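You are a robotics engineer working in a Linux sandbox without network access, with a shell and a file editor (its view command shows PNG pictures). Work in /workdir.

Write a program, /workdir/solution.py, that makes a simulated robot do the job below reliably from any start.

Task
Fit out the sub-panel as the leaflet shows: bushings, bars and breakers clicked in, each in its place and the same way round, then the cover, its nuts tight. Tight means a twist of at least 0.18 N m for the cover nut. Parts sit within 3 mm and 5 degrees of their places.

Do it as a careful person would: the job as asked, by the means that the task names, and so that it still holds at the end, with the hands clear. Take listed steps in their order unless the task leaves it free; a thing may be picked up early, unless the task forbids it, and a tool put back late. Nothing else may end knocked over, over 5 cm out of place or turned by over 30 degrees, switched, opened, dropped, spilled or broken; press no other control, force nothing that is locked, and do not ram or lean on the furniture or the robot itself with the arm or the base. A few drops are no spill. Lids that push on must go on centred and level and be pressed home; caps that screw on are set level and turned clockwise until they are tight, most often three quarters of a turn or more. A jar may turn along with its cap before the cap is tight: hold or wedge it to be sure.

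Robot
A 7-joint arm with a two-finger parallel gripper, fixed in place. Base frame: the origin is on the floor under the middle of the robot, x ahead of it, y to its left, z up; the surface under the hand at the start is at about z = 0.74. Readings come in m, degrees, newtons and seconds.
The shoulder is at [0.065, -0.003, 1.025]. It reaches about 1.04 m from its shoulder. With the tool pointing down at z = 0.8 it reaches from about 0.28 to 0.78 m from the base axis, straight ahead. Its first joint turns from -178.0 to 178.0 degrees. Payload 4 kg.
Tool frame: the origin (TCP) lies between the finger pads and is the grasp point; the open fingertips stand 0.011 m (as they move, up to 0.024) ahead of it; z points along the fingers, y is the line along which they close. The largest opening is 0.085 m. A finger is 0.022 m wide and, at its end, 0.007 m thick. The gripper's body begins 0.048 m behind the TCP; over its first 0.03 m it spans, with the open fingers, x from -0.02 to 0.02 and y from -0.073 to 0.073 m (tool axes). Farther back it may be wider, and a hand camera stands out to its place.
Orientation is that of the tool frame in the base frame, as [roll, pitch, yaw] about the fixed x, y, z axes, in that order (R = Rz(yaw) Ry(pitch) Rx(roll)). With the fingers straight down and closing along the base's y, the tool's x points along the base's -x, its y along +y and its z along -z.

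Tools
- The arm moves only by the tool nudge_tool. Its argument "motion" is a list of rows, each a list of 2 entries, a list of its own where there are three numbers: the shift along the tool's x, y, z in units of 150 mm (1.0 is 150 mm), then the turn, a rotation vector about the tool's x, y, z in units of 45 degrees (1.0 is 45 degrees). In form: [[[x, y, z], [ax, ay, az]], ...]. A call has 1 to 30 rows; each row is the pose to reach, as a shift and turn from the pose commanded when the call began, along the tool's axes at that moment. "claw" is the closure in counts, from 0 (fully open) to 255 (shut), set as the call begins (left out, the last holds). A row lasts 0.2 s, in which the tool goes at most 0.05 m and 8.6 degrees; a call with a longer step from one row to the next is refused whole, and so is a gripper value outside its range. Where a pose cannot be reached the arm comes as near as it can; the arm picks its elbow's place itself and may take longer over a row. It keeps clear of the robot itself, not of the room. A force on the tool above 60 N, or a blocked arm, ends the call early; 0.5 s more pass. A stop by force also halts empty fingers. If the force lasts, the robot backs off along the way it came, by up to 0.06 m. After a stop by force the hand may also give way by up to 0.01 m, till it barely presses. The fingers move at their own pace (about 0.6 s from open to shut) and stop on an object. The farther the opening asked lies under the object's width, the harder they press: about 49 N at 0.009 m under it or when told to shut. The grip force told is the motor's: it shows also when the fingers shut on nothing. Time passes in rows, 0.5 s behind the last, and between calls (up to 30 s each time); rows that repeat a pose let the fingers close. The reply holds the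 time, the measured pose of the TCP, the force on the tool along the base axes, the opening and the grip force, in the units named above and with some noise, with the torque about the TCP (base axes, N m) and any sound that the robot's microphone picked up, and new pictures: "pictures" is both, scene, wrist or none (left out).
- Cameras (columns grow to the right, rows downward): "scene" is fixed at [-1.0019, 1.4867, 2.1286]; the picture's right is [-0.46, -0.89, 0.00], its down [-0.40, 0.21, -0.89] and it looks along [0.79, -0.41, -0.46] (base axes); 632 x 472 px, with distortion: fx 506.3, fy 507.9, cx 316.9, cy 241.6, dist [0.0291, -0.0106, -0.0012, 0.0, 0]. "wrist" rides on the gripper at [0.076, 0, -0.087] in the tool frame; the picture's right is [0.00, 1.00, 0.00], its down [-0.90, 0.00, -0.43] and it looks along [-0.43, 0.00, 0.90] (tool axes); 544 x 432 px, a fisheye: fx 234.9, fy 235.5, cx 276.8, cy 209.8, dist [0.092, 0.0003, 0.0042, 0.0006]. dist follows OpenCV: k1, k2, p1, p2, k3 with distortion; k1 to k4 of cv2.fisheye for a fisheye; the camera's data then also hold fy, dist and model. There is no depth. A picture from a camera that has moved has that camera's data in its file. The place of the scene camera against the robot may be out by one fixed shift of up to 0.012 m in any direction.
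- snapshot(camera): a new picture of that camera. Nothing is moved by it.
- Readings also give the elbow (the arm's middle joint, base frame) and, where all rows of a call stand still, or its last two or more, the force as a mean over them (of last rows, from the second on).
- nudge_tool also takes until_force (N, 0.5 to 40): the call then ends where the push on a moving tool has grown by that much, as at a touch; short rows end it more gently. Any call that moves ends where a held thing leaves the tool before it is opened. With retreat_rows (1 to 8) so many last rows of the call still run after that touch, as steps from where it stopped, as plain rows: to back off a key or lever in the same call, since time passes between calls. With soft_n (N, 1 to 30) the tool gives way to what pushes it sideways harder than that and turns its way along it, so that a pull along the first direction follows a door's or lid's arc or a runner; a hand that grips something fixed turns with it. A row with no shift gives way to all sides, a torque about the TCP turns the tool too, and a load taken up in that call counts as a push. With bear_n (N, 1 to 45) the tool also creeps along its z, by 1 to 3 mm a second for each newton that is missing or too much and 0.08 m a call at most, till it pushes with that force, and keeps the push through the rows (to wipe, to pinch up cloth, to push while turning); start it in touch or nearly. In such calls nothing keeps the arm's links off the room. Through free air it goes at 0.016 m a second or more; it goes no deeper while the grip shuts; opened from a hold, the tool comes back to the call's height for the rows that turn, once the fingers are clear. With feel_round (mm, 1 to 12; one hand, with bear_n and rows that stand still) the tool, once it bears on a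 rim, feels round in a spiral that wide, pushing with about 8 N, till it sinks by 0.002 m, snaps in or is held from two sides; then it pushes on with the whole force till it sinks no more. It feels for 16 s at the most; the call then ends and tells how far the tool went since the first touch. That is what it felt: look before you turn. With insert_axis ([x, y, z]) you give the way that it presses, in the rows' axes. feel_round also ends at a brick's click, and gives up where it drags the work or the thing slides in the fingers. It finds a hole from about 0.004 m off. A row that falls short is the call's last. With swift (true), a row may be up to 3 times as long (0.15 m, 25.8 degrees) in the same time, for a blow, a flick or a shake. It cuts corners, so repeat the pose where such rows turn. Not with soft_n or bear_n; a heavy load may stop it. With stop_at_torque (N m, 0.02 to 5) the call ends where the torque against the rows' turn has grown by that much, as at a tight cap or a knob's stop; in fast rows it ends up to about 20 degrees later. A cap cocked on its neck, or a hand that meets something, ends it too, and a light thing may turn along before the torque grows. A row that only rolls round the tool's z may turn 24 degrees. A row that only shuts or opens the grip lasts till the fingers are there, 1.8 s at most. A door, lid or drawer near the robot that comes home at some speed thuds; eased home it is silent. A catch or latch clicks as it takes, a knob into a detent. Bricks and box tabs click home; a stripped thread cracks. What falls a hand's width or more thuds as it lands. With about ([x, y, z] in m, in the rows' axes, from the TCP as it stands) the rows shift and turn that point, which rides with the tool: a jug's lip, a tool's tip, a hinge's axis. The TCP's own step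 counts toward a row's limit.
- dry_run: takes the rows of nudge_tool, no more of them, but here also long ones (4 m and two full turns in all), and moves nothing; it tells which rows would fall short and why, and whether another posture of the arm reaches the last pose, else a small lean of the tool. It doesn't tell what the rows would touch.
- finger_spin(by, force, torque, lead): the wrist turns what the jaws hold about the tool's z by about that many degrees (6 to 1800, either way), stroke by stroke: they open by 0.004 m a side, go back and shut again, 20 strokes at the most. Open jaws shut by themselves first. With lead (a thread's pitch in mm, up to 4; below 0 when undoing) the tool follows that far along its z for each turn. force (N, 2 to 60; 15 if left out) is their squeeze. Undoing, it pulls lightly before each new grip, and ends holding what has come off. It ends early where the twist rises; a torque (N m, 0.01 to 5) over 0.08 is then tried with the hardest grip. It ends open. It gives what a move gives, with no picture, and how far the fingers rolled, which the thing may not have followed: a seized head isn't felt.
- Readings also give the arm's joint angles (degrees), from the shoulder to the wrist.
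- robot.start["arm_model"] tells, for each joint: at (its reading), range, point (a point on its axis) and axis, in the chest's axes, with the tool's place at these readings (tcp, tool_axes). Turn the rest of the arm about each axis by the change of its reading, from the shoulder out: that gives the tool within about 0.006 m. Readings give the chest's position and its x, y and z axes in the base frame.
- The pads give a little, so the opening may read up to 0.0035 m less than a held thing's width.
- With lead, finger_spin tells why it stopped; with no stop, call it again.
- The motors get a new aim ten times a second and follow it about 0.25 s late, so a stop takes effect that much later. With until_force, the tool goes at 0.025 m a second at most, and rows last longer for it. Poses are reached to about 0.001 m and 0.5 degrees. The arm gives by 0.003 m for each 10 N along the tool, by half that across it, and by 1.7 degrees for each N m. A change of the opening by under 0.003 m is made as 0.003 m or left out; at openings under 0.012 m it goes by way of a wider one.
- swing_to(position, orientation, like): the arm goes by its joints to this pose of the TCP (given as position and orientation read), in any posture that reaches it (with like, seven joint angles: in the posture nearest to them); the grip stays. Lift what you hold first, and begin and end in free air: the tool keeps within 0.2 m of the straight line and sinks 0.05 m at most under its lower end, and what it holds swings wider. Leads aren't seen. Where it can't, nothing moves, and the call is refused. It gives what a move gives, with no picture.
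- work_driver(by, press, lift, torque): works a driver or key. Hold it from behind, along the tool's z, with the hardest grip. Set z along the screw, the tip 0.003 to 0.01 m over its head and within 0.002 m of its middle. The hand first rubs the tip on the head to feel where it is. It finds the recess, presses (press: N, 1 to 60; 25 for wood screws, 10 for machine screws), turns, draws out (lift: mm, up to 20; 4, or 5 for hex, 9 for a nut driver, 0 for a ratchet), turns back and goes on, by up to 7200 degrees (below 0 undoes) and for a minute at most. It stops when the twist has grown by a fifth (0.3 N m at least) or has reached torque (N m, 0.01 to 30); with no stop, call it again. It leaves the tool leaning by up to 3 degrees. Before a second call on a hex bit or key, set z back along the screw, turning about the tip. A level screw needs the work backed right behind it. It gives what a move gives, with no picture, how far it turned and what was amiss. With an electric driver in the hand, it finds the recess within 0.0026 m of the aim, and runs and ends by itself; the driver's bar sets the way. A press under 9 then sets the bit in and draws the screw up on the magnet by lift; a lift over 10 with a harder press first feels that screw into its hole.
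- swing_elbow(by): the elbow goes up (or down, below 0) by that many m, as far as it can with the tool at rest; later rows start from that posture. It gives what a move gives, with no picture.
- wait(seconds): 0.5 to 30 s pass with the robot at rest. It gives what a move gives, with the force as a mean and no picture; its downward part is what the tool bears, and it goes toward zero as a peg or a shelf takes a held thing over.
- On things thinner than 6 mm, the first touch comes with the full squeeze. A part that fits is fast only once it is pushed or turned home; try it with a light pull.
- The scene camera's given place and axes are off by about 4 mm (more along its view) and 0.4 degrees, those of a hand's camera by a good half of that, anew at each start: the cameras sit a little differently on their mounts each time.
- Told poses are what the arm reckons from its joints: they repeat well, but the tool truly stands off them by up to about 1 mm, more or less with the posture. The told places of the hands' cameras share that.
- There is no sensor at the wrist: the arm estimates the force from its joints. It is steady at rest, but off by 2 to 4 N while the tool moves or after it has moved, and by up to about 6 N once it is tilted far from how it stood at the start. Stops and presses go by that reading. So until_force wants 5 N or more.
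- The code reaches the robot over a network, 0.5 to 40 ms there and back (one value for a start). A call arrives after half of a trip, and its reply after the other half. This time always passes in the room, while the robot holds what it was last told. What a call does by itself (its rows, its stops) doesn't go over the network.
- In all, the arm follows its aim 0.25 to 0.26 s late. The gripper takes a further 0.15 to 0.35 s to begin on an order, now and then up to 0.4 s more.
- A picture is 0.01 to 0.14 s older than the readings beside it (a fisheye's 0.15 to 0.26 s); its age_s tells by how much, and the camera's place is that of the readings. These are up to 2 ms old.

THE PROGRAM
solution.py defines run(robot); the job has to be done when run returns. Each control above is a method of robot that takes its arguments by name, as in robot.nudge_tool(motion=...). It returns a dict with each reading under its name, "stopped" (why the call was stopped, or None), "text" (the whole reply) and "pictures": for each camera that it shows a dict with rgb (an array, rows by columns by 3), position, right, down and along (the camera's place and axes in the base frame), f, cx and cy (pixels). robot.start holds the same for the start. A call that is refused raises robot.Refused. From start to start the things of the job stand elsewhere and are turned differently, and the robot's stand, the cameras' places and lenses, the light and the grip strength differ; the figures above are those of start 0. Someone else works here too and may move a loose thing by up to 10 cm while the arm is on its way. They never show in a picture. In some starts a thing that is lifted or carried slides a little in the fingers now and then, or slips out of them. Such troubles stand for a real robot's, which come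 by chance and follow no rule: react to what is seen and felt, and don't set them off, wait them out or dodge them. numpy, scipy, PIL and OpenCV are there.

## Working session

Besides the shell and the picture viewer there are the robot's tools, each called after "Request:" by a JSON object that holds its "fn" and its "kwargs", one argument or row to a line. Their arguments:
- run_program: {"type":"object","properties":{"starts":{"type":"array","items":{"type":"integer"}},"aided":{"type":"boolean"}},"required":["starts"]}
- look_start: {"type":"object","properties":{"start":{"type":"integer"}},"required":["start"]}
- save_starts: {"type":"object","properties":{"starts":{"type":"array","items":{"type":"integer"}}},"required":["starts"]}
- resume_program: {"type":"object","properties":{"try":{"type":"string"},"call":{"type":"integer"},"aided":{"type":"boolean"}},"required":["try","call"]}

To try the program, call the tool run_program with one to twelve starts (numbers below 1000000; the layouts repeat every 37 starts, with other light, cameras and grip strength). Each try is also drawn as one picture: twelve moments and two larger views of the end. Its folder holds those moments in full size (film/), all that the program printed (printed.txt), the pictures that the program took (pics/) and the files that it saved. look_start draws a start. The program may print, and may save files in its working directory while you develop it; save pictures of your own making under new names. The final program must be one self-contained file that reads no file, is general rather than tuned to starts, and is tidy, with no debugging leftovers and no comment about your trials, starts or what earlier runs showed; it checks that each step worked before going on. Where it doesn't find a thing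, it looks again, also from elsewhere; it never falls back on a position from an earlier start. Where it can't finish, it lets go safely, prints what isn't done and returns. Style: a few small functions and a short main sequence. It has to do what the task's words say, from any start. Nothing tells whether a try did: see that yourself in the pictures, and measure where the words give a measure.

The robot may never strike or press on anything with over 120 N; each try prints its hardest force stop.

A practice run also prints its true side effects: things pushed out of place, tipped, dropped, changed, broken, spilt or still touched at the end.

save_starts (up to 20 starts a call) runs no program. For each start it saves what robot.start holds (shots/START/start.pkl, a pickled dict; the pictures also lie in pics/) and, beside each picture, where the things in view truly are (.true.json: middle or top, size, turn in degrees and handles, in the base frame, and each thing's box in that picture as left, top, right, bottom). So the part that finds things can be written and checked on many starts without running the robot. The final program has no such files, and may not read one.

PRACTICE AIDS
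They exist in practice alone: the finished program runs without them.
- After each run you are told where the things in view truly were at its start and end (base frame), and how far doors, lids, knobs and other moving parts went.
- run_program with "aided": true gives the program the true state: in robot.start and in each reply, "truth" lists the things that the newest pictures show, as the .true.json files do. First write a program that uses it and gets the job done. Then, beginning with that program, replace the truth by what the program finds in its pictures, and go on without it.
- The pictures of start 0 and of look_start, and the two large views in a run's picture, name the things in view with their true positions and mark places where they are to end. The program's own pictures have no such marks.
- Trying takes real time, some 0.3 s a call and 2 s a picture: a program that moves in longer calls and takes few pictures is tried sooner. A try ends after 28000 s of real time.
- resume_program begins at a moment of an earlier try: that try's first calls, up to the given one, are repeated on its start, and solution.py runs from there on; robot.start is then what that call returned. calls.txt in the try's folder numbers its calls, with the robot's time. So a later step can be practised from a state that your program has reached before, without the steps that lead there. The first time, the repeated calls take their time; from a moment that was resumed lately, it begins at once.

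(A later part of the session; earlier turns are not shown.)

```bash
cd /workdir && cat src/c_vision.py src/d_search.py
```

```text
# ---------------------------------------------------------------- pictures

BENCH_COLOUR = np.array([1.17, 1.0, 0.74])
TO_OPPONENT = np.array([[1 / 3, 1, 0], [1 / 3, -1, 1], [1 / 3, 0, -1]])


def colour_features(colour):
    """Log brightness and two hues from brightness, red minus green and green minus blue."""
    level = colour[..., :1] + np.float32(0.07)
    return np.concatenate([np.log(level), colour[..., 1:] / level], -1)


def likeness(features, paint):
    """How well colours suit a paint, from 0 to 1."""
    off = (features - PAINT_MEAN[paint]) / PAINT_SPREAD[paint]
    return (1 + np.einsum("...k,...k", off, off) / 8) ** -3


class View:
    """A picture of the hand camera. All views share the correction of the camera's mount."""
    mount = np.eye(4)

    def __init__(self, picture, blind=()):
        self.rgb = np.ascontiguousarray(picture["rgb"], np.uint8)
        self.told = shift(*picture["position"])
        self.told[:3, :3] = Rotation.from_matrix(np.transpose([picture[k] for k in ("right", "down", "along")])).as_matrix()
        self.focal = np.array([picture["f"], picture["fy"]])
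        self.centre = np.array([picture["cx"], picture["cy"]])
        angles = np.linspace(0, 1.6, 801)
        self.lens = angles, angles * np.polyval([*picture["dist"][::-1], 1], angles ** 2)
        self.clear = np.zeros(self.rgb.shape[:2], np.uint8)
        cv2.circle(self.clear, self.centre.astype(int), int(1.11 * picture["f"]), 1, -1)
        self.clear[[0, -1]] = self.clear[:, [0, -1]] = 0
        for points in blind:
            cv2.fillConvexPoly(self.clear, cv2.convexHull(self.project(points).astype(np.int32)), 0)
        self.clear = cv2.erode(self.clear, np.ones((5, 5)))
        self.balance = self.balance_on_bench()

    @property
    def pose(self):
        return self.told @ View.mount

    @property
    def eye(self):
        return self.pose[:3, 3]

    def balance_on_bench(self):
        """The matrix that takes the picture's colours to those of a bench in standard light."""
        colours = self.rgb[::4, ::4][self.clear[::4, ::4] > 0].astype(float)
        level, red, yellow = colour_features(colours @ TO_OPPONENT / 140).T
        tan = (abs(level) < 0.6) & (abs(red - 0.18) < 0.1) & (abs(yellow - 0.28) < 0.1)
        bench = np.median(colours[tan], 0) if tan.sum() > 100 else 140 * BENCH_COLOUR
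        return ((BENCH_COLOUR / bench)[:, None] * TO_OPPONENT).astype(np.float32)

    def project(self, points):
        pose = self.pose
        local = (points - pose[:3, 3]) @ pose[:3, :3]
        aside = np.hypot(local[..., 0], local[..., 1]) + 1e-9
        bent = np.interp(np.arctan2(aside, local[..., 2]), *self.lens)
        return local[..., :2] * (bent / aside)[..., None] * self.focal + self.centre

    def rays(self, pixels):
        flat = (pixels - self.centre) / self.focal
        angle = np.interp(norm(flat), *self.lens[::-1])[..., None]
        return np.concatenate([unit(flat) * np.sin(angle), np.cos(angle)], -1) @ self.pose[:3, :3].T

    def shows(self, pixels):
        column, row = np.moveaxis(np.clip(pixels + 0.5, 0, np.array(self.clear.shape[::-1]) - 1).astype(int), -1, 0)
        return self.clear[row, column] > 0

    def colours(self, pixels):
        """Brightness, red minus green and green minus blue at a table of pixels."""
        return cv2.remap(self.rgb, pixels.astype(np.float32), None, cv2.INTER_CUBIC) @ self.balance


class Thing:
    """A shape at a pose."""

    def __init__(self, kind, pose):
        self.kind, self.shape, self.pose = kind, SHAPES[kind], pose

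    @property
    def centre(self):
        return carry(self.pose, self.shape.centre[None])[0]

    def cast(self, eye, rays):
        back = inverse(self.pose)
        return self.shape.cast(carry(back, eye[None]), rays @ back[:3, :3].T)


def backdrop(things, eye, rays):
    """Distance and paint of what the rays meet among the things, or else on the bench."""
    depth, paint = np.full(len(rays), np.inf), np.full(len(rays), PAINT["bench"])
    for thing in things:
        toward = thing.centre - eye
        near = np.flatnonzero(toward @ toward - np.maximum(rays @ toward, 0) ** 2 < thing.shape.radius ** 2)
        if len(near):
            distance, solid, _ = thing.cast(eye, rays[near])
            nearer = distance < depth[near]
            depth[near[nearer]], paint[near[nearer]] = distance[nearer], thing.shape.paint[solid[nearer]]
    return depth, paint


# ---------------------------------------------------------------- fitting a shape to edges

def visible_edges(thing, view, others):
    """Edge points that the view should show: their places, pixels, normals, and the paints on their two sides."""
    eye = view.eye
    edges = thing.shape.edges(carry(inverse(thing.pose), eye[None])[0])
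    points = carry(thing.pose, edges[:, 0])
    pixels = view.project(points)
    along = view.project(points + 0.001 * edges[:, 1] @ thing.pose[:3, :3].T) - pixels
    keep = view.shows(pixels) & (norm(along) * norm(points - eye) > 0.0003 * view.focal[0])
    points, pixels, normals = points[keep], pixels[keep], unit(along[keep])[:, ::-1] * (1, -1)
    rays = view.rays(np.concatenate([pixels + side * normals for side in (-1.2, -0.1, 0.1, 1.2)]))
    depth, solid, face = (a.reshape(4, -1) for a in thing.cast(eye, rays))
    other_depth, other_paint = (a.reshape(4, -1) for a in backdrop(others, eye, rays))
    paint = np.where((solid >= 0) & (depth < other_depth + 0.003), thing.shape.paint[solid], other_paint)
    distance = norm(points - eye)
    keep = (depth[1:3].max(0) > distance - 0.001) & (other_depth[1:3].min(0) > distance - 0.003)
    keep &= (paint[1] != paint[2]) | (face[1] != face[2]) | (depth[1:3].max(0) > distance + 0.002)
    return points[keep], pixels[keep], normals[keep], paint[[0, 3]][:, keep]


def edge_clues(thing, view, others, reach):
    """For each visible edge point: its place, how its pixel moves with it, and where the picture has such edges."""
    points, pixels, normals, paints = visible_edges(thing, view, others)
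    if len(points) < 5:
        return None
    offsets = np.arange(-reach - 2, reach + 2.1, 0.5)
    across = pixels[:, None] + offsets[:, None] * normals[:, None]
    along = normals[:, None, ::-1] * (0.7, -0.7)
    colours = (view.colours(across + along) + view.colours(across - along)) / 2
    features = colour_features(colours)
    change = norm((colours[:, 4:-2] - colours[:, 2:-4]) * (1, 0.8, 0.8))
    left, centre, right = change[:, :-2], change[:, 1:-1], change[:, 2:]
    peak = (centre >= left) & (centre > right) & view.shows(across[:, 4:-4])
    places = offsets[4:-4] + 0.25 * (right - left) / np.maximum(2 * centre - left - right, 1e-6)
    contrast = centre / (colours[:, 4:-4, 0] + 0.25)
    suits = (0.1 + likeness(features[:, :-8], paints[0, :, None])) * (0.1 + likeness(features[:, 8:], paints[1, :, None]))
    strength = peak * suits * contrast ** 2 / (contrast ** 2 + 0.1 ** 2)
    best = np.argsort(-strength, 1)[:, :3]
    slopes = np.einsum("knj,nj->nk", view.project(points + 1e-4 * np.eye(3)[:, None]) - pixels, normals) / 1e-4
    return points, slopes, np.take_along_axis(places * peak, best, 1), np.take_along_axis(strength, best, 1)


def twist_rates(points, slopes, pose):
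    """How pixels move as their points follow a shift and turn along the axes of a pose."""
    return np.hstack([slopes @ pose[:3, :3], np.radians(np.cross(points - pose[:3, 3], slopes)) @ pose[:3, :3]])


def twist(step):
    return shift(*step[:3]) @ turn(step[3:])


def settle(rates, places, strengths, blurs, slack):
    """The step that brings most edge points onto edges, as the tolerance shrinks, and each point's match."""
    step = np.zeros(rates.shape[1])
    for blur in blurs:
        weights = strengths * np.exp(-0.5 * ((places - (rates @ step)[:, None]) / blur) ** 2)
        total = weights.sum(1) + 0.08
        match = weights.sum(1) / total
        step = np.linalg.solve(rates.T @ (rates * match[:, None]) / (8 * blur ** 2) + np.diag(slack ** -2),
                               rates.T @ ((weights * places).sum(1) / total) / (8 * blur ** 2))
    return step, match


def fit(thing, views, others=(), reaches=(8, 4, 2), slack=(0.01, 0.01, 0.01, 10, 10, 10), axes=np.eye(4)):
    """Move the thing until its edges lie on those of the pictures; gives the share of edges that do."""
    share = 0.0
    for reach in reaches:
        clues = [c for c in (edge_clues(thing, view, others, reach) for view in views) if c]
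        if not clues:
            break
        points, slopes, places, strengths = map(np.concatenate, zip(*clues))
        pivot = shift(*(thing.centre - axes[:3, 3])) @ axes
        step, match = settle(twist_rates(points, slopes, pivot), places, strengths,
                             np.geomspace(reach / 2, max(reach / 6, 0.5), 15), np.array(slack))
        thing.pose, share = pivot @ twist(step) @ inverse(pivot) @ thing.pose, match.mean()
    return share


def calibrate(can, views):
    """Fit the can and the camera's mount together."""
    slack = np.array([0.01, 0.01, 1e-6, 1e-3, 1e-3, 5, 0.003, 0.003, 0.003, 0.4, 0.4, 0.4])
    for reach in (8, 4, 2, 2):
        clues = [(view, *edge_clues(can, view, [], reach)) for view in views]
        rates = [np.hstack([twist_rates(points, slopes, can.pose), -twist_rates(points, slopes, view.pose)])
                 for view, points, slopes, _, _ in clues]
        places, strengths = (np.concatenate(column) for column in list(zip(*clues))[3:])
        step, match = settle(np.vstack(rates), places, strengths, np.geomspace(reach / 2, max(reach / 6, 0.5), 15), slack)
        can.pose, View.mount = can.pose @ twist(step[:6]), View.mount @ twist(step[6:])
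    return match.mean()

# ---------------------------------------------------------------- finding things by their colours

FURNITURE = ["leaflet", "parts board", "cover board"]
SLIDING = (0.01, 0.01, 1e-6, 1e-3, 1e-3, 5)


def akin(kind, other):
    return kind == other or (kind in TWINS and other in TWINS)


def resting(kind, rotation):
    """The pose in which a shape so turned rests on the origin, with its middle above it."""
    shape = SHAPES[kind]
    x, y, _ = carry(rotation, shape.centre[None])[0]
    return shift(-x, -y, -carry(rotation, shape.skin(0.01))[:, 2].min()) @ rotation


@functools.cache
def ways_to_rest(kind):
    lying = {"breaker": [turn(Y, 90), turn(Y, -90)], "bar": [turn(X, 90)], "bushing": [turn(Y, 97)]}
    if kind == "leaflet":
        return [shift(y=-0.074) @ turn(X, 60)]
    return [resting(kind, rotation) for rotation in [np.eye(4)] + lying.get(kind.split()[-1], [])]


def from_above(thing, step):
    """Points of the thing's upper surface, and their paints."""
    corners = carry(thing.pose, thing.shape.corners)
    points = lattice(*[np.arange(a + step / 2, b, step) for a, b in zip(corners.min(0)[:2], corners.max(0))], [2.0])
    back = inverse(thing.pose)
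    depth, solid, _ = thing.shape.cast(carry(back, points), np.tile(-back[:3, 2], (len(points), 1)))
    return points[solid >= 0] - depth[solid >= 0, None] * Z, thing.shape.paint[solid[solid >= 0]]


class Survey:
    """What some views show around a spot that the known things do not explain."""

    def __init__(self, views, things, middle, reach, cell):
        self.views, self.cell, self.known = views, cell, []
        steps = np.arange(-reach, reach, cell)
        self.floor = lattice(middle[0] + steps, middle[1] + steps, [BENCH_Z + 0.003]).reshape(len(steps), -1, 3)
        for view in views:
            height, width = view.clear.shape
            pixels = lattice(np.arange(0, height, 2.0), np.arange(0, width, 2.0))[:, ::-1]
            features = colour_features(cv2.pyrDown(view.rgb) @ view.balance)
            depth, paint = (a.reshape(features.shape[:2]) for a in backdrop(things, view.eye, view.rays(pixels)))
            depth = np.minimum(depth, 9) * view.clear[::2, ::2]
            self.known.append((features, depth.astype(np.float32), likeness(features, paint)))
        self.sights, self.gains, self.layer = map(functools.cache, (self.sights, self.gains, self.layer))

    def sights(self, level):
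        """For each view: where it shows the cells at that height, and whether it does."""
        points, sights = self.floor + level * self.cell * Z, []
        for view, (_, depth, _) in zip(self.views, self.known):
            pixels = (view.project(points) / 2).astype(np.float32)
            sights.append((pixels, cv2.remap(depth, pixels, None, cv2.INTER_NEAREST) > norm(points - view.eye) - 0.008))
        return sights

    def gains(self, paint):
        return [likeness(features, paint) - explained for features, _, explained in self.known]

    def layer(self, paint, level):
        """How much the views speak for that paint in each cell at that height."""
        total, count = 0, 0.5
        for gain, (pixels, seen) in zip(self.gains(paint), self.sights(level)):
            total, count = total + seen * cv2.remap(gain, pixels, None, cv2.INTER_LINEAR), count + seen
        return (total / count).astype(np.float32)

    def bench(self, spot):
        """The corners of the bare top around a spot."""
        total = sum(seen * cv2.remap(explained, pixels, None, cv2.INTER_LINEAR)
                    for (_, _, explained), (pixels, seen) in zip(self.known, self.sights(0)))
        bare = total > 0.68 * (0.2 + sum(seen for _, seen in self.sights(0)))
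        patches, _ = ndimage.label(ndimage.binary_opening(bare, iterations=round(0.02 / self.cell)))
        return self.floor[bare & np.isin(patches, patches[(patches > 0) & (norm(self.floor - spot) < 0.22)])]

    def scores(self, kind, rest):
        """Turns of a shape that rests so, and how well it suits each cell at each turn."""
        points, paints = from_above(Thing(kind, rest), self.cell / 3)
        groups, group = np.unique(np.c_[paints, np.round(points[:, 2] / self.cell)], axis=0, return_inverse=True)
        half = int(norm(points[:, :2]).max() / self.cell) + 3
        yaws = [0] if kind in ROUND and lean(rest) < 1 else spread(0, 360, np.degrees(1.5 / half))[1:]
        scores = np.zeros((len(yaws), *self.floor.shape[:2]), np.float32)
        for score, yaw in zip(scores, yaws):
            kernels = np.zeros((len(groups), 2 * half + 1, 2 * half + 1), np.float32)
            np.add.at(kernels, (group, *np.round(carry(turn(Z, yaw), points)[:, :2].T / self.cell + half).astype(int)), 1)
            rings = ndimage.maximum_filter(kernels > 0, (1, 5, 5)) & ~kernels.any(0)
            for (paint, level), kernel in zip(groups.astype(int), kernels / len(points) - 0.8 * rings / rings.sum()):
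                score += cv2.filter2D(self.layer(paint, level), -1, kernel, borderType=cv2.BORDER_CONSTANT)
            if kind in FURNITURE:
                score *= unit(self.floor[..., :2]) @ heading(yaw + 90)[:2] > 0.4
        return yaws, scores

    def guesses(self, kind, rest, count):
        """A shape that rests so at its likeliest places, there in its likeliest turns."""
        yaws, scores = self.scores(kind, rest)
        best, found = scores.max(0) * (norm(self.floor[..., :2]) < (1.2 if kind == "leaflet" else 1.05)), []
        peaks = (scores == ndimage.maximum_filter(scores, (len(yaws) // 4 | 1, 5, 5), mode="wrap"))
        for _ in range(count):
            cell = np.unravel_index(best.argmax(), best.shape)
            near = norm(self.floor - self.floor[cell]) < 0.5 * SHAPES[kind].radius
            for k, i, j in np.argwhere(peaks & near & (scores > max(0.75 * best[cell], 0.06 if kind in FURNITURE else 0.3)))[:8]:
                found.append(Thing(kind, shift(*self.floor[i, j]) @ turn(Z, yaws[k]) @ rest))
            best[near] = peaks[:, near] = 0
        return found


def evidence(thing, views, others):
    """How much better the colours are explained with the thing than without it, as a share of its own size."""
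    total = size = 1e-9
    for view in views:
        corners = view.project(carry(thing.pose, thing.shape.corners))
        step = max(1, norm(np.ptp(corners, axis=0)) / 90)
        pixels = lattice(*[np.arange(a - 2, b + 3, step) for a, b in zip(corners.min(0), corners.max(0))])
        pixels = pixels[view.shows(pixels)]
        rays = view.rays(pixels)
        depth, solid, _ = thing.cast(view.eye, rays)
        hit = np.flatnonzero(solid >= 0)
        if len(hit):
            other_depth, other_paint = backdrop(others, view.eye, rays[hit])
            features, paint = colour_features(view.colours(pixels[None, hit])[0]), thing.shape.paint[solid[hit]]
            area = (depth[hit] * step / view.focal[0]) ** 2 * (depth[hit] < other_depth + 0.003)
            total += area * np.where(paint >= PAINT["yellow"], 3, 1) @ (likeness(features, paint) - likeness(features, other_paint))
            size += area.sum()
    return total, size


def overlap(thing, other):
    """The share of a thing's surface that lies deep inside another."""
    if norm(thing.centre - other.centre) > thing.shape.radius + other.shape.radius:
        return 0.0
    points = carry(inverse(other.pose) @ thing.pose, thing.shape.skin(thing.shape.radius / 8))
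    return np.mean(other.shape.distance(points) < -0.003)


def off_rest(thing):
    """By how many degrees a thing is tilted from the nearest way to rest."""
    up = thing.pose[2, :3]
    if thing.kind in ROUND:
        return min(abs(lean(thing.pose) - lean(rest)) for rest in ways_to_rest(thing.kind))
    return min(np.degrees(np.arccos(min(abs(up) @ abs(rest[2, :3]), 1))) for rest in ways_to_rest(thing.kind))


def merit(thing, views, others):
    """How much speaks for a thing, after it is fitted once more; zero if too little does."""
    share = fit(thing, views, others, reaches=(3, 2), **freedom(thing))
    gain, size = evidence(thing, views, others)
    gain = size if thing.kind in FURNITURE else gain
    sound = share > 0.2 and gain > 0.15 * size and off_rest(thing) < (40 if thing.kind in ROUND else 25)
    return gain * share ** 2 if sound and all(overlap(thing, other) < 0.1 for other in others) else 0


def freedom(thing):
    """The can and the boards can only slide on the bench."""
    return {"slack": SLIDING} if thing.kind == "can" or "board" in thing.kind else {}


def lay_flat(thing, views, others):
    """Take a thing to rest squarely on the bench or on a board, unless the pictures speak against that."""
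    share = fit(thing, views, others, reaches=(2,))
    up = np.round(thing.pose[2, :3] / abs(thing.pose[2, :3]).max() * 0.6)
    if thing.kind in ROUND and lean(thing.pose) > 45:
        up = unit(thing.pose[2, :3] * (1, 1, 0)) * np.sin(np.radians(97)) + Z * np.cos(np.radians(97))
    tilt = np.cross(thing.pose[:3, :3] @ unit(up), Z)
    flat = Thing(thing.kind, shift(*thing.centre) @ turn(unit(tilt), np.degrees(np.arcsin(norm(tilt)))) @ shift(*-thing.centre) @ thing.pose)
    lowest = carry(flat.pose, flat.shape.skin(0.01))[:, 2].min()
    flat.pose[2, 3] += min(BENCH_Z + np.array([0, 0.006, 0.018 * (thing.kind == "cover")]) - lowest, key=abs)
    if fit(flat, views, others, reaches=(3, 2), slack=SLIDING) > 0.93 * share:
        thing.pose = flat.pose


def identify(thing, views, others):
    """Among the kinds and ways round that have the same outline, take the one that the colours speak for."""
    flips = {"breaker": turn(Z, 180), "cover": turn(Z, 180), "bar": shift(z=0.0196) @ turn(X, 180)}
    if thing.kind.split()[-1] in flips and not ("bar" in thing.kind and lean(thing.pose) < 45):
        choices = [Thing(kind, pose) for kind in (TWINS if thing.kind in TWINS else [thing.kind])
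                   for pose in (thing.pose, thing.pose @ flips[thing.kind.split()[-1]])]
        best = max(choices, key=lambda choice: evidence(choice, views, others)[0])
        thing.kind, thing.shape, thing.pose = best.kind, best.shape, best.pose


def discover(kinds, views, things, middle, reach, hints=()):
    """Such things of the listed kinds as the views show around a spot, besides the known ones."""
    kinds, found = list(kinds), []
    survey = Survey(views, things, middle, reach, np.clip(min(SHAPES[k].radius for k in kinds) / 15, 0.005, 0.015))
    guesses = [guess for kind in dict.fromkeys(kinds) for rest in ways_to_rest(kind)
               for guess in survey.guesses(kind, rest, len(kinds) + 3)]
    guesses += [Thing(hint.kind, hint.pose.copy()) for hint in hints]
    for guess in guesses:
        if freedom(guess):
            guess.pose[2, 3] = BENCH_Z
        fit(guess, views, things, reaches=(8, 5), **freedom(guess))
    merits = {guess: merit(guess, views, things) for guess in guesses}
    while any(merits.values()):
        best = max(merits, key=merits.get)
        found.append(best)
        kinds.remove(next(kind for kind in kinds if akin(kind, best.kind)))
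        merits = {guess: merit(guess, views, things + found) if norm(guess.centre - best.centre) < 2.5 * best.shape.radius else old
                  for guess, old in merits.items() if old and guess is not best and any(akin(kind, guess.kind) for kind in kinds)}
    for thing in found:
        identify(thing, views, [other for other in things + found if other is not thing])
    return found
```

```bash
cd /workdir && cat src/f_plan.py src/g_world.py
```

```text
# ---------------------------------------------------------------- room for the hand

def disc(radius):
    return cv2.getStructuringElement(cv2.MORPH_ELLIPSE, (2 * radius + 1,) * 2)


@functools.cache
def hand_points(width, play):
    """Points on the hand as it stands open around that width, and the margin that each one needs."""
    opening, points, margins = min(width + play, OPEN), [], []
    for index, (block, largest) in enumerate(zip(hand_blocks(opening), hand_blocks(OPEN))):
        margin = 0 if index < 4 else 1 if index < 10 else 2
        sizes = norm(largest[[4, 2, 1]] - largest[0])
        shares = lattice(*[spread(0, 1, (0.0075, 0.02, 0.032)[margin] / size) for size in sizes])
        shares = shares[(shares % 1 == 0).any(1), None]
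        points.append(np.where(lattice(*[(False, True)] * 3), shares, 1 - shares).prod(-1) @ block)
        margins += [margin] * len(shares)
    return np.concatenate(points) + (tip_depth(width) - tip_depth(opening)) * Z, np.array(margins)


class Terrain:
    """A height map of the things on the bench, also grown by ever wider margins."""
    CELL, CORNER, SIZE = 0.002, np.array([-0.5, -0.9], np.float32), (900, 1100)
    MARGINS = ((1, 0.001), (2, 0.002), (4, 0.004), (7, 0.01), (11, 0.018))

    def __init__(self, things, bench):
        self.heights, self.bench = np.full(self.SIZE, BENCH_Z, np.float32), bench
        for thing in things:
            points = from_above(thing, 0.7 * self.CELL)[0]
            np.maximum.at(self.heights.ravel(), self.cells(points), points[:, 2])
        self.grown = np.array([cv2.dilate(self.heights, disc(cells)) + up for cells, up in self.MARGINS])

    def cells(self, points):
        return np.ravel_multi_index([((points[..., k] - self.CORNER[k]) / self.CELL).astype(int) for k in (0, 1)], self.SIZE, "clip")

    def room(self, tools, points, margins):
        """For each tool pose: by how many margins its points stay clear beyond those that they need, from -1 to 2."""
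        points = carry(tools.astype(np.float32), points.astype(np.float32))
        cells = self.cells(points) + margins * self.heights.size
        return sum((points[..., 2] > self.grown[more:].take(cells)).all(-1) for more in range(3)) - 1

    def free_spots(self, radius, near, count=5):
        """Level places well inside the bench's edge, with room for a thing of that radius and, if possible, the hand."""
        outline = cv2.convexHull(((self.bench[:, :2] - self.CORNER) / self.CELL).astype(np.int32)[:, ::-1])
        level = (cv2.morphologyEx(self.heights, cv2.MORPH_GRADIENT, disc(1)) < 1e-4) & (self.heights < BENCH_Z + 0.008)
        inside, room = (cv2.distanceTransform(np.uint8(area), cv2.DIST_L2, 5) * self.CELL
                        for area in (cv2.fillConvexPoly(np.zeros(self.SIZE), outline, 1), level))
        places = lattice(*map(np.arange, self.SIZE)).reshape(*self.SIZE, 2) * self.CELL + self.CORNER
        off_middle = abs(norm(places - SHOULDER[:2]) - 0.54)
        score = 1 + np.minimum(room, 0.085) - 0.1 * off_middle - 0.03 * norm(places - near[:2])
        score *= (room > radius + 0.004) & (inside > max(radius, 0.035) + 0.012) & (off_middle < 0.18)
        spots = []
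        while len(spots) < count and score.any():
            cell = np.unravel_index(score.argmax(), score.shape)
            spots.append(shift(*places[cell], self.heights[cell]))
            score[norm(places - places[cell]) < 0.09] = 0
        return spots


def lean_into_reach(tools):
    """The tool poses, leaned about their origins so that the wrist has room to rise a little, and by how much."""
    toward = SHOULDER - 0.03 * Z - tools[:, :3, 3]
    span, back = norm(toward), -tools[:, :3, 2]
    allowed = np.arccos(np.clip((span ** 2 + HAND ** 2 - (FULL_REACH - 0.004) ** 2) / (2 * span * HAND), -1, 1))
    angles = np.maximum(np.arccos(np.clip((unit(toward) * back).sum(1), -1, 1)) - allowed, 0)
    leaned = tools.copy()
    leaned[:, :3, :3] = Rotation.from_rotvec(unit(np.cross(back, toward)) * angles[:, None]).as_matrix() @ tools[:, :3, :3]
    return leaned, np.degrees(angles)


# ---------------------------------------------------------------- grasps

PLAY, TIGHT_PLAY = 0.0095, 0.0045
# Where each sort of thing can be taken: a block in millimetres, the axis along which the fingers close, and a cost.
HOLDS = {
    "breaker": [((12.1, 21, (53.5, 70)), 1, 0), ((12.1, 37.5, (10, 53.5)), 1, 1),
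                ((12.1, 21, (10, 70)), 0, 0.3), ((9.6, 21, (0, 70)), 2, 1.5),
                ((12.1, (-37.5, -25), (10, 53.5)), 2, 1.5), ((12.1, (25, 37.5), (10, 55)), 2, 2)],
    "bar": [((37.5, 6, (0, 19.6)), 1, 0), ((37.5, 6, (0, 19.6)), 0, 0.5), ((33, 6, (0, 21.2)), 2, 1)],
    "bushing": [((4, 11.7, (13, 34.3)), 1, 0), ((7, 7, (1, 34.3)), 2, 2)],
    "nut": [((4, 13, (5, 15)), 1, 0)],
    "cover": [((20, around(y, 4.8), (2, 22)), 1, 0) for y in (-45, 45)],
}


class Grasps:
    """The ways to hold a kind of thing: tool poses in its frame, widths, how poor each hold is and if it is central."""

    def __init__(self, kind):
        self.kind, found = kind, []
        for extents, axis, cost in HOLDS[kind.split()[-1]]:
            block = np.array(box("pale", *extents)[2]) / 1000
            if kind == "double breaker":
                block[0] += (-0.0125, 0.0125)
            found += self.on_block(block.mean(1), np.ptp(block, axis=1) / 2, axis, cost)
        self.tools, self.widths, self.flaws, self.central = map(np.array, zip(*found))

    def on_block(self, middle, half, axis, cost):
        shape, width = SHAPES[self.kind], round(2 * half[axis], 4)
        tip, hand = tip_depth(width), hand_points(width, 0.002)[0]
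        pad = lattice(np.arange(-0.0105, 0.011, 0.001), [0], tip - np.arange(0.0005, 0.035, 0.001))
        facing = np.eye(4)
        facing[:3, :3] = np.roll(np.eye(3), axis - 1, 0)
        for pitch in range(0, 360, 15):
            straight = shift(*middle) @ facing @ turn(Y, pitch)
            across, _, along = half @ abs(straight[:3, :3])
            depths = np.geomspace(0.004, min(0.028, 2 * along + 0.002), 7 if pitch % 45 else 13)
            for aside, depth in lattice(across * np.array([0, -0.22, 0.22, -0.5, 0.5, -0.85, 0.85]), depths):
                tool = straight @ shift(aside, 0, depth - along - tip)
                touch = carry(tool, pad)
                touch = touch[(abs(touch - middle) <= half).all(1)]
                contact = len(touch) * 1e-6 / min(2.8 * np.delete(half, axis).prod(), 2.5e-4)
                if contact > 0.3:
                    lever = norm(np.delete(touch.mean(0) - shape.centre, axis))
                    flaw = cost + 5 * max(1 - contact, 0) ** 2 + (lever / 0.04) ** 2 + abs(aside) / 0.03
                    central = axis < 2 and abs(touch.mean(0)[1 - axis]) < 0.003
                    for held in (tool, tool @ turn(Z, 180)):
                        if shape.distance(carry(held, hand)).min() > 0.0008:
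                            yield held, width, flaw, central

    def variants(self, pose):
        """The poses that look the same as this one."""
        if self.kind in ROUND:
            pose = pose @ turn(Z, np.degrees(np.arctan2(pose[2, 1], pose[2, 0])))
        step = 20 if self.kind in ROUND else 180 if "bar" in self.kind else 360
        return np.array([pose @ turn(Z, yaw) for yaw in range(0, 360, step)])

    def costs(self, pose, terrain, tilt_scale=40, leeway=1e-6, play=PLAY):
        """What each grasp costs with the thing at that pose (inf where it cannot be made), and the tool's pose."""
        costs, best = np.full(len(self.tools), np.inf), np.zeros_like(self.tools)
        for variant, width in itertools.product(self.variants(pose), set(self.widths)):
            _, closing, pointing = (variant[2, :3] @ self.tools[:, :3, :3]).T
            at = np.flatnonzero((self.widths == width) & (pointing < -0.55) & (abs(closing) < 0.22))
            points, margins = hand_points(width, play)
            at = at[terrain.room(variant @ self.tools[at], points[::12], margins[::12]) >= 0]
            if len(at):
                tools, leans = lean_into_reach(variant @ self.tools[at])
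                able = reachable(tools) & (leans < leeway)
                at, tools, leans = at[able], tools[able], leans[able]
                cost = np.array([np.inf, 2.5, 0.7, 0])[terrain.room(tools, points, margins) + 1]
                cost += ((180 - lean(tools)) / tilt_scale) ** 2 + (leans / 3) ** 2
                better = cost < costs[at]
                costs[at[better]], best[at[better]] = cost[better], tools[better]
        return costs, best


grasps_for = functools.cache(Grasps)


# ---------------------------------------------------------------- from where a thing lies to where it belongs

REGRASP = 5


def stages(thing, terrain):
    """Poses in which the thing can be set down: upright, or as it lies now."""
    rests = ways_to_rest(thing.kind)
    rests = [rests[0]] + [min(rests, key=lambda rest: -rest[2, :3] @ thing.pose[2, :3])] * int(lean(thing.pose) > 45)
    poses = []
    for rest in rests:
        radius = norm(carry(rest, thing.shape.skin(0.01))[:, :2]).max()
        yaws = [0] if thing.kind in ROUND and lean(rest) < 1 else range(0, 360, 30)
        poses += [spot @ turn(Z, yaw) @ rest for spot in terrain.free_spots(radius, thing.centre) for yaw in yaws]
    return poses


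class Move:
    """The first move of the cheapest way to a goal or, with no goal, to any free spot."""

    def __init__(self, thing, goal, terrain):
        grasps = grasps_for(thing.kind)
        (wide, starts), (tight, tight_starts) = (grasps.costs(thing.pose, terrain, leeway=14, play=p) for p in (PLAY, TIGHT_PLAY))
        here = np.where(np.isfinite(wide), wide, tight + 3)
        direct, ends = grasps.costs(thing.pose if goal is None else goal, terrain, tilt_scale=14)
        direct = np.where(grasps.central & (goal is not None), direct, np.inf) + grasps.flaws
        onward = direct.copy()
        if np.isfinite(here).any() and (here + direct).min() >= REGRASP + direct.min() and (stops := stages(thing, terrain)):
            there, places = map(np.array, zip(*[grasps.costs(pose, terrain) for pose in stops]))
            for _ in range(2):
                via = there + grasps.flaws + (goal is not None and REGRASP + (there + onward).min(1, keepdims=True))
                better = np.flatnonzero(via.min(0) < onward)
                onward[better], ends[better] = via.min(0)[better], places[via.argmin(0)[better], better]
        best = (here + onward).argmin()
        self.cost, self.last = here[best] + onward[best], onward[best] == direct[best]
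        self.grasp, self.width, self.put = grasps.tools[best], grasps.widths[best], ends[best]
        self.take, self.play = (starts[best], PLAY) if np.isfinite(wide[best]) else (tight_starts[best], TIGHT_PLAY)


# ---------------------------------------------------------------- moving about and looking

SAFE_Z = BENCH_Z + 0.105
HOVER = shift(z=0.03)
BREAKERS = ["double breaker"] + 2 * list(TWINS)
SMALL_PARTS = ["ground bar", "neutral bar"] + 3 * ["bushing"]
NUTS = 4 * ["nut"]


def aimed(eye, target, roll):
    """The tool pose that puts the camera at the eye, with the target a little above the middle of its picture."""
    along, camera = unit(target - eye), shift(*eye)
    right = unit(np.cross(heading(roll), along))
    camera[:3, :3] = np.transpose([right, np.cross(along, right), along])
    return camera @ turn(X, -12) @ inverse(CAMERA)


def on_bench(pose):
    return shift(*pose[:2, 3], BENCH_Z) @ turn(Z, np.degrees(np.arctan2(pose[1, 0], pose[0, 0])))


class Workplace:
    """The arm, and what is known of the things on the bench."""

    def __init__(self, robot):
        self.arm, self.things, self.bench = Arm(robot), [], None
        self.can, self.fitted = None, {}
        self.held, self.grasp = None, None
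        self.last_seen = {}

    def others(self, *left_out):
        return [thing for thing in self.things if thing not in left_out and thing is not self.held]

    def loose(self):
        return [thing for thing in self.others(self.can, *self.fitted) if thing.kind not in FURNITURE]

    def missing(self, kinds):
        return list((Counter(kinds) - Counter(thing.kind for thing in self.things)).elements())

    def terrain(self, *left_out):
        return Terrain(self.others(*left_out), self.bench)

    def place_can(self, pose):
        self.can.pose = pose
        for thing, seat in self.fitted.items():
            thing.pose = pose @ seat

    # ---- moving

    def outline(self):
        """Points on the hand and on what it holds, in the tool frame, and the margins that they need."""
        points, margins = hand_points(0, OPEN)
        if self.held:
            load = carry(inverse(self.grasp), self.held.shape.skin(self.held.shape.radius / 8))
            points, margins = np.vstack([points, load]), np.r_[margins, np.ones(len(load), int)]
        return points, margins

    def raised(self, tool):
        """The pose, lifted till the hand and its load are above all but the leaflet."""
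        return within_reach(shift(z=max(SAFE_Z - carry(tool, self.outline()[0])[:, 2].min(), 0)) @ tool)

    def rise(self):
        start = self.arm.aim
        height = self.raised(start)[2, 3] - start[2, 3]
        if height > 0.002:
            self.arm.follow([within_reach(shift(z=z) @ start) for z in spread(0, height, 0.015)[1:]])

    def travel(self, goal):
        """Go up, and across to stand above the goal; nearer to the robot if something is in the way."""
        self.rise()
        arm, terrain, ends = self.arm, self.terrain(), [self.raised(self.arm.aim), self.raised(goal)]
        if abs(arm.reading["joint angles"] - joints_for(arm.pose[None])[0]).max() > 25:
            note("    posture", arm.reading["joint angles"], joints_for(arm.pose[None])[0])  #dbg
            arm.follow([within_reach(shift(z=0.06) @ ends[0])])
            arm.swing(arm.aim)
        for back in (0, 0.04, 0.08, 0.15):
            inner = [shift(*(-back * unit(wrist_of(end)[:2]))) @ end for end in ends]
            way = [self.raised(pose) for pose in by_joints(*inner)]
            if terrain.room(np.array(way), *self.outline()).min() >= 0:
                return arm.follow(inner[:1] + way + ends[1:] if back else way)
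        raise Trouble("there is no free way")

    def sink(self, goal):
        """Come down from above the goal."""
        height = max(self.arm.aim[2, 3] - goal[2, 3], 0.001)
        self.arm.follow([within_reach(shift(z=z) @ goal) for z in spread(0, height, 0.015)[-2::-1]])

    # ---- looking

    def look(self):
        """Take a picture; gives a view of the surroundings and one that also shows what the hand holds."""
        self.arm.stay(pictures="wrist")
        picture, tool = self.arm.reading["pictures"]["wrist"], self.arm.pose
        hand = [carry(tool, block) for block in hand_blocks(self.arm.opening)[:-2]]
        solids = zip(self.held.shape.low, self.held.shape.high) if self.held else []
        load = [carry(tool @ inverse(self.grasp), 1.0 * lattice(*zip(low, high))) for low, high in solids]
        return View(picture, hand + load), View(picture, hand)

    def look_at(self, target, count, distance, subject=None):
        """Views of a spot from several sides."""
        sides = [Z] + [turn(heading(side), tilt)[:3, 2] for tilt in (20, 35, 50) for side in range(0, 360, 30)]
        spots, costs = target + lattice(*[(-0.01, 0.01)] * 2, [0.005]), []
        for side in sides:
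            offsets = spots - target - distance * side
            hidden = backdrop(self.others(subject), target + distance * side, unit(offsets))[0] < norm(offsets) - 0.015
            costs += [3 * hidden.mean() + 2 * (1 - side[2])] * 8
        tools = np.array([self.raised(aimed(target + distance * side, target, roll)) for side in sides for roll in range(0, 360, 45)])
        able = reachable(tools) & (lean(tools) > 125) & (self.terrain().room(tools, *self.outline()) > 0)
        sights = unit((tools @ CAMERA)[:, :3, 3] - target)
        costs = np.where(able, costs, np.inf) + 10 * norm((tools @ CAMERA)[:, :3, 3] - target - distance * np.repeat(sides, 8, 0))
        views = []
        while len(views) < count and able.any():
            best = (costs + abs(joints_for(tools) - joints_for(self.arm.aim[None])).max(1) / 150).argmin()
            self.travel(tools[best])
            views.append(self.look()[0])
            costs += 2.5 * np.maximum(1 - norm(sights - sights[best]) / 0.8, 0)
            costs += 0.5 * np.maximum(tools[:, :3, 0] @ tools[best, :3, 0], 0)
        return views

    def add(self, kinds, views, middle, reach, hints=()):
        """Look for such things in the views, and keep those that are found."""
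        found = discover(kinds, views, self.others(), middle, reach, hints) if kinds and views else []
        self.things += found
        for thing in found:
            if not freedom(thing) and thing.kind != "leaflet":
                lay_flat(thing, views, self.others(thing))
            note("  found", thing.kind, thing.centre * 1000, "lean", lean(thing.pose), "share", fit(Thing(thing.kind, thing.pose), views, self.others(thing), (2,)), "gain", np.divide(*evidence(thing, views, self.others(thing))))  #dbg
        return found

    def survey(self):
        """Find the can, set the camera right on it, and find all the rest."""
        arm, middle, views = self.arm, np.array([0.4, 0.25, BENCH_Z]), []
        arm.follow([shift(z=max(1.12 - arm.pose[2, 3], 0)) @ arm.pose])
        for side in (85, 50, 15, -20, -45):
            arm.swing(aimed(SHOULDER + 0.54 * heading(side) + 0.195 * Z, SHOULDER + 0.66 * heading(side) - 0.285 * Z, side + 180))
            views.append(self.look()[0])
        if not self.add(["can"], views, middle, 0.75):
            raise Trouble("the can was not found")
        self.can = self.things[0]
        self.add(["leaflet"], views, middle, 0.75)
        share = calibrate(self.can, self.look_at(self.can.centre, 6, 0.22, self.can))
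        note("mount", off(View.mount, np.eye(4)), share, self.can.pose[:3, 3] * 1000)  #dbg
        self.add(["cover"], views, middle, 0.75)
        parts = np.median([thing.centre for thing in discover(BREAKERS, views, self.things, middle, 0.75)], 0)
        close = self.look_at(parts, 7, 0.29)
        for kinds in (BREAKERS, SMALL_PARTS):
            self.add(kinds, close, parts, 0.33)
        self.add(["parts board"], views + close, parts, 0.33)
        cover = self.find("cover").centre
        close = self.look_at(cover - 0.08 * unit(cover - SHOULDER), 3, 0.3)
        self.add(["cover board"], views + close, cover, 0.4)
        self.add(NUTS, close, cover, 0.35)
        self.bench = Survey(views, self.things, middle, 0.75, 0.007).bench(self.can.centre)

    def find(self, kind):
        """A loose thing of that kind; if none is known, it is looked for all over the bench."""
        areas = [self.last_seen.get(kind)] + [thing.centre for thing in self.things if thing.kind in ("parts board", "can", "cover board")]
        for middle in [area for area in areas if area is not None] * 2:
            if any(thing.kind == kind for thing in self.loose()):
                break
            group = next((kinds for kinds in (BREAKERS, SMALL_PARTS, NUTS) if kind in kinds), [kind])
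            self.add(self.missing(group), self.look_at(middle, 5, 0.27), middle, 0.33)
        known = [thing for thing in self.loose() if thing.kind == kind]
        if not known:
            raise Trouble(f"no {kind} was found")
        return min(known, key=lambda thing: 5 * (lean(thing.pose) > 45)
                   + grasps_for(kind).costs(thing.pose, self.terrain(thing), leeway=14)[0].min())

    def inspect(self, thing):
        """Look closely at a thing and its neighbours; gives the thing as it is found now, or None."""
        middle = self.last_seen[thing.kind] = thing.centre
        views = self.look_at(middle, 2, max(0.2, 1.5 * thing.shape.radius), thing)
        gone = [thing]
        for other in self.loose():
            if other is not thing and norm(other.centre - middle) < 0.17:
                gain, size = evidence(other, views, self.others(other))
                if gain < 0.05 * size and size > other.shape.radius ** 2:
                    note("  gone", other.kind, gain / size)  #dbg
                    gone.append(other)
        self.things = [other for other in self.things if other not in gone]
        found = self.add([other.kind for other in gone], views, middle, 0.12 + thing.shape.radius + 0.1 * (len(gone) > 1), [thing])
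        found = [other for other in found if other.kind == thing.kind]
        if found: note("  inspected", off(found[0].pose, thing.pose))  #dbg
        return min(found, key=lambda other: norm(other.centre - middle), default=None)
```

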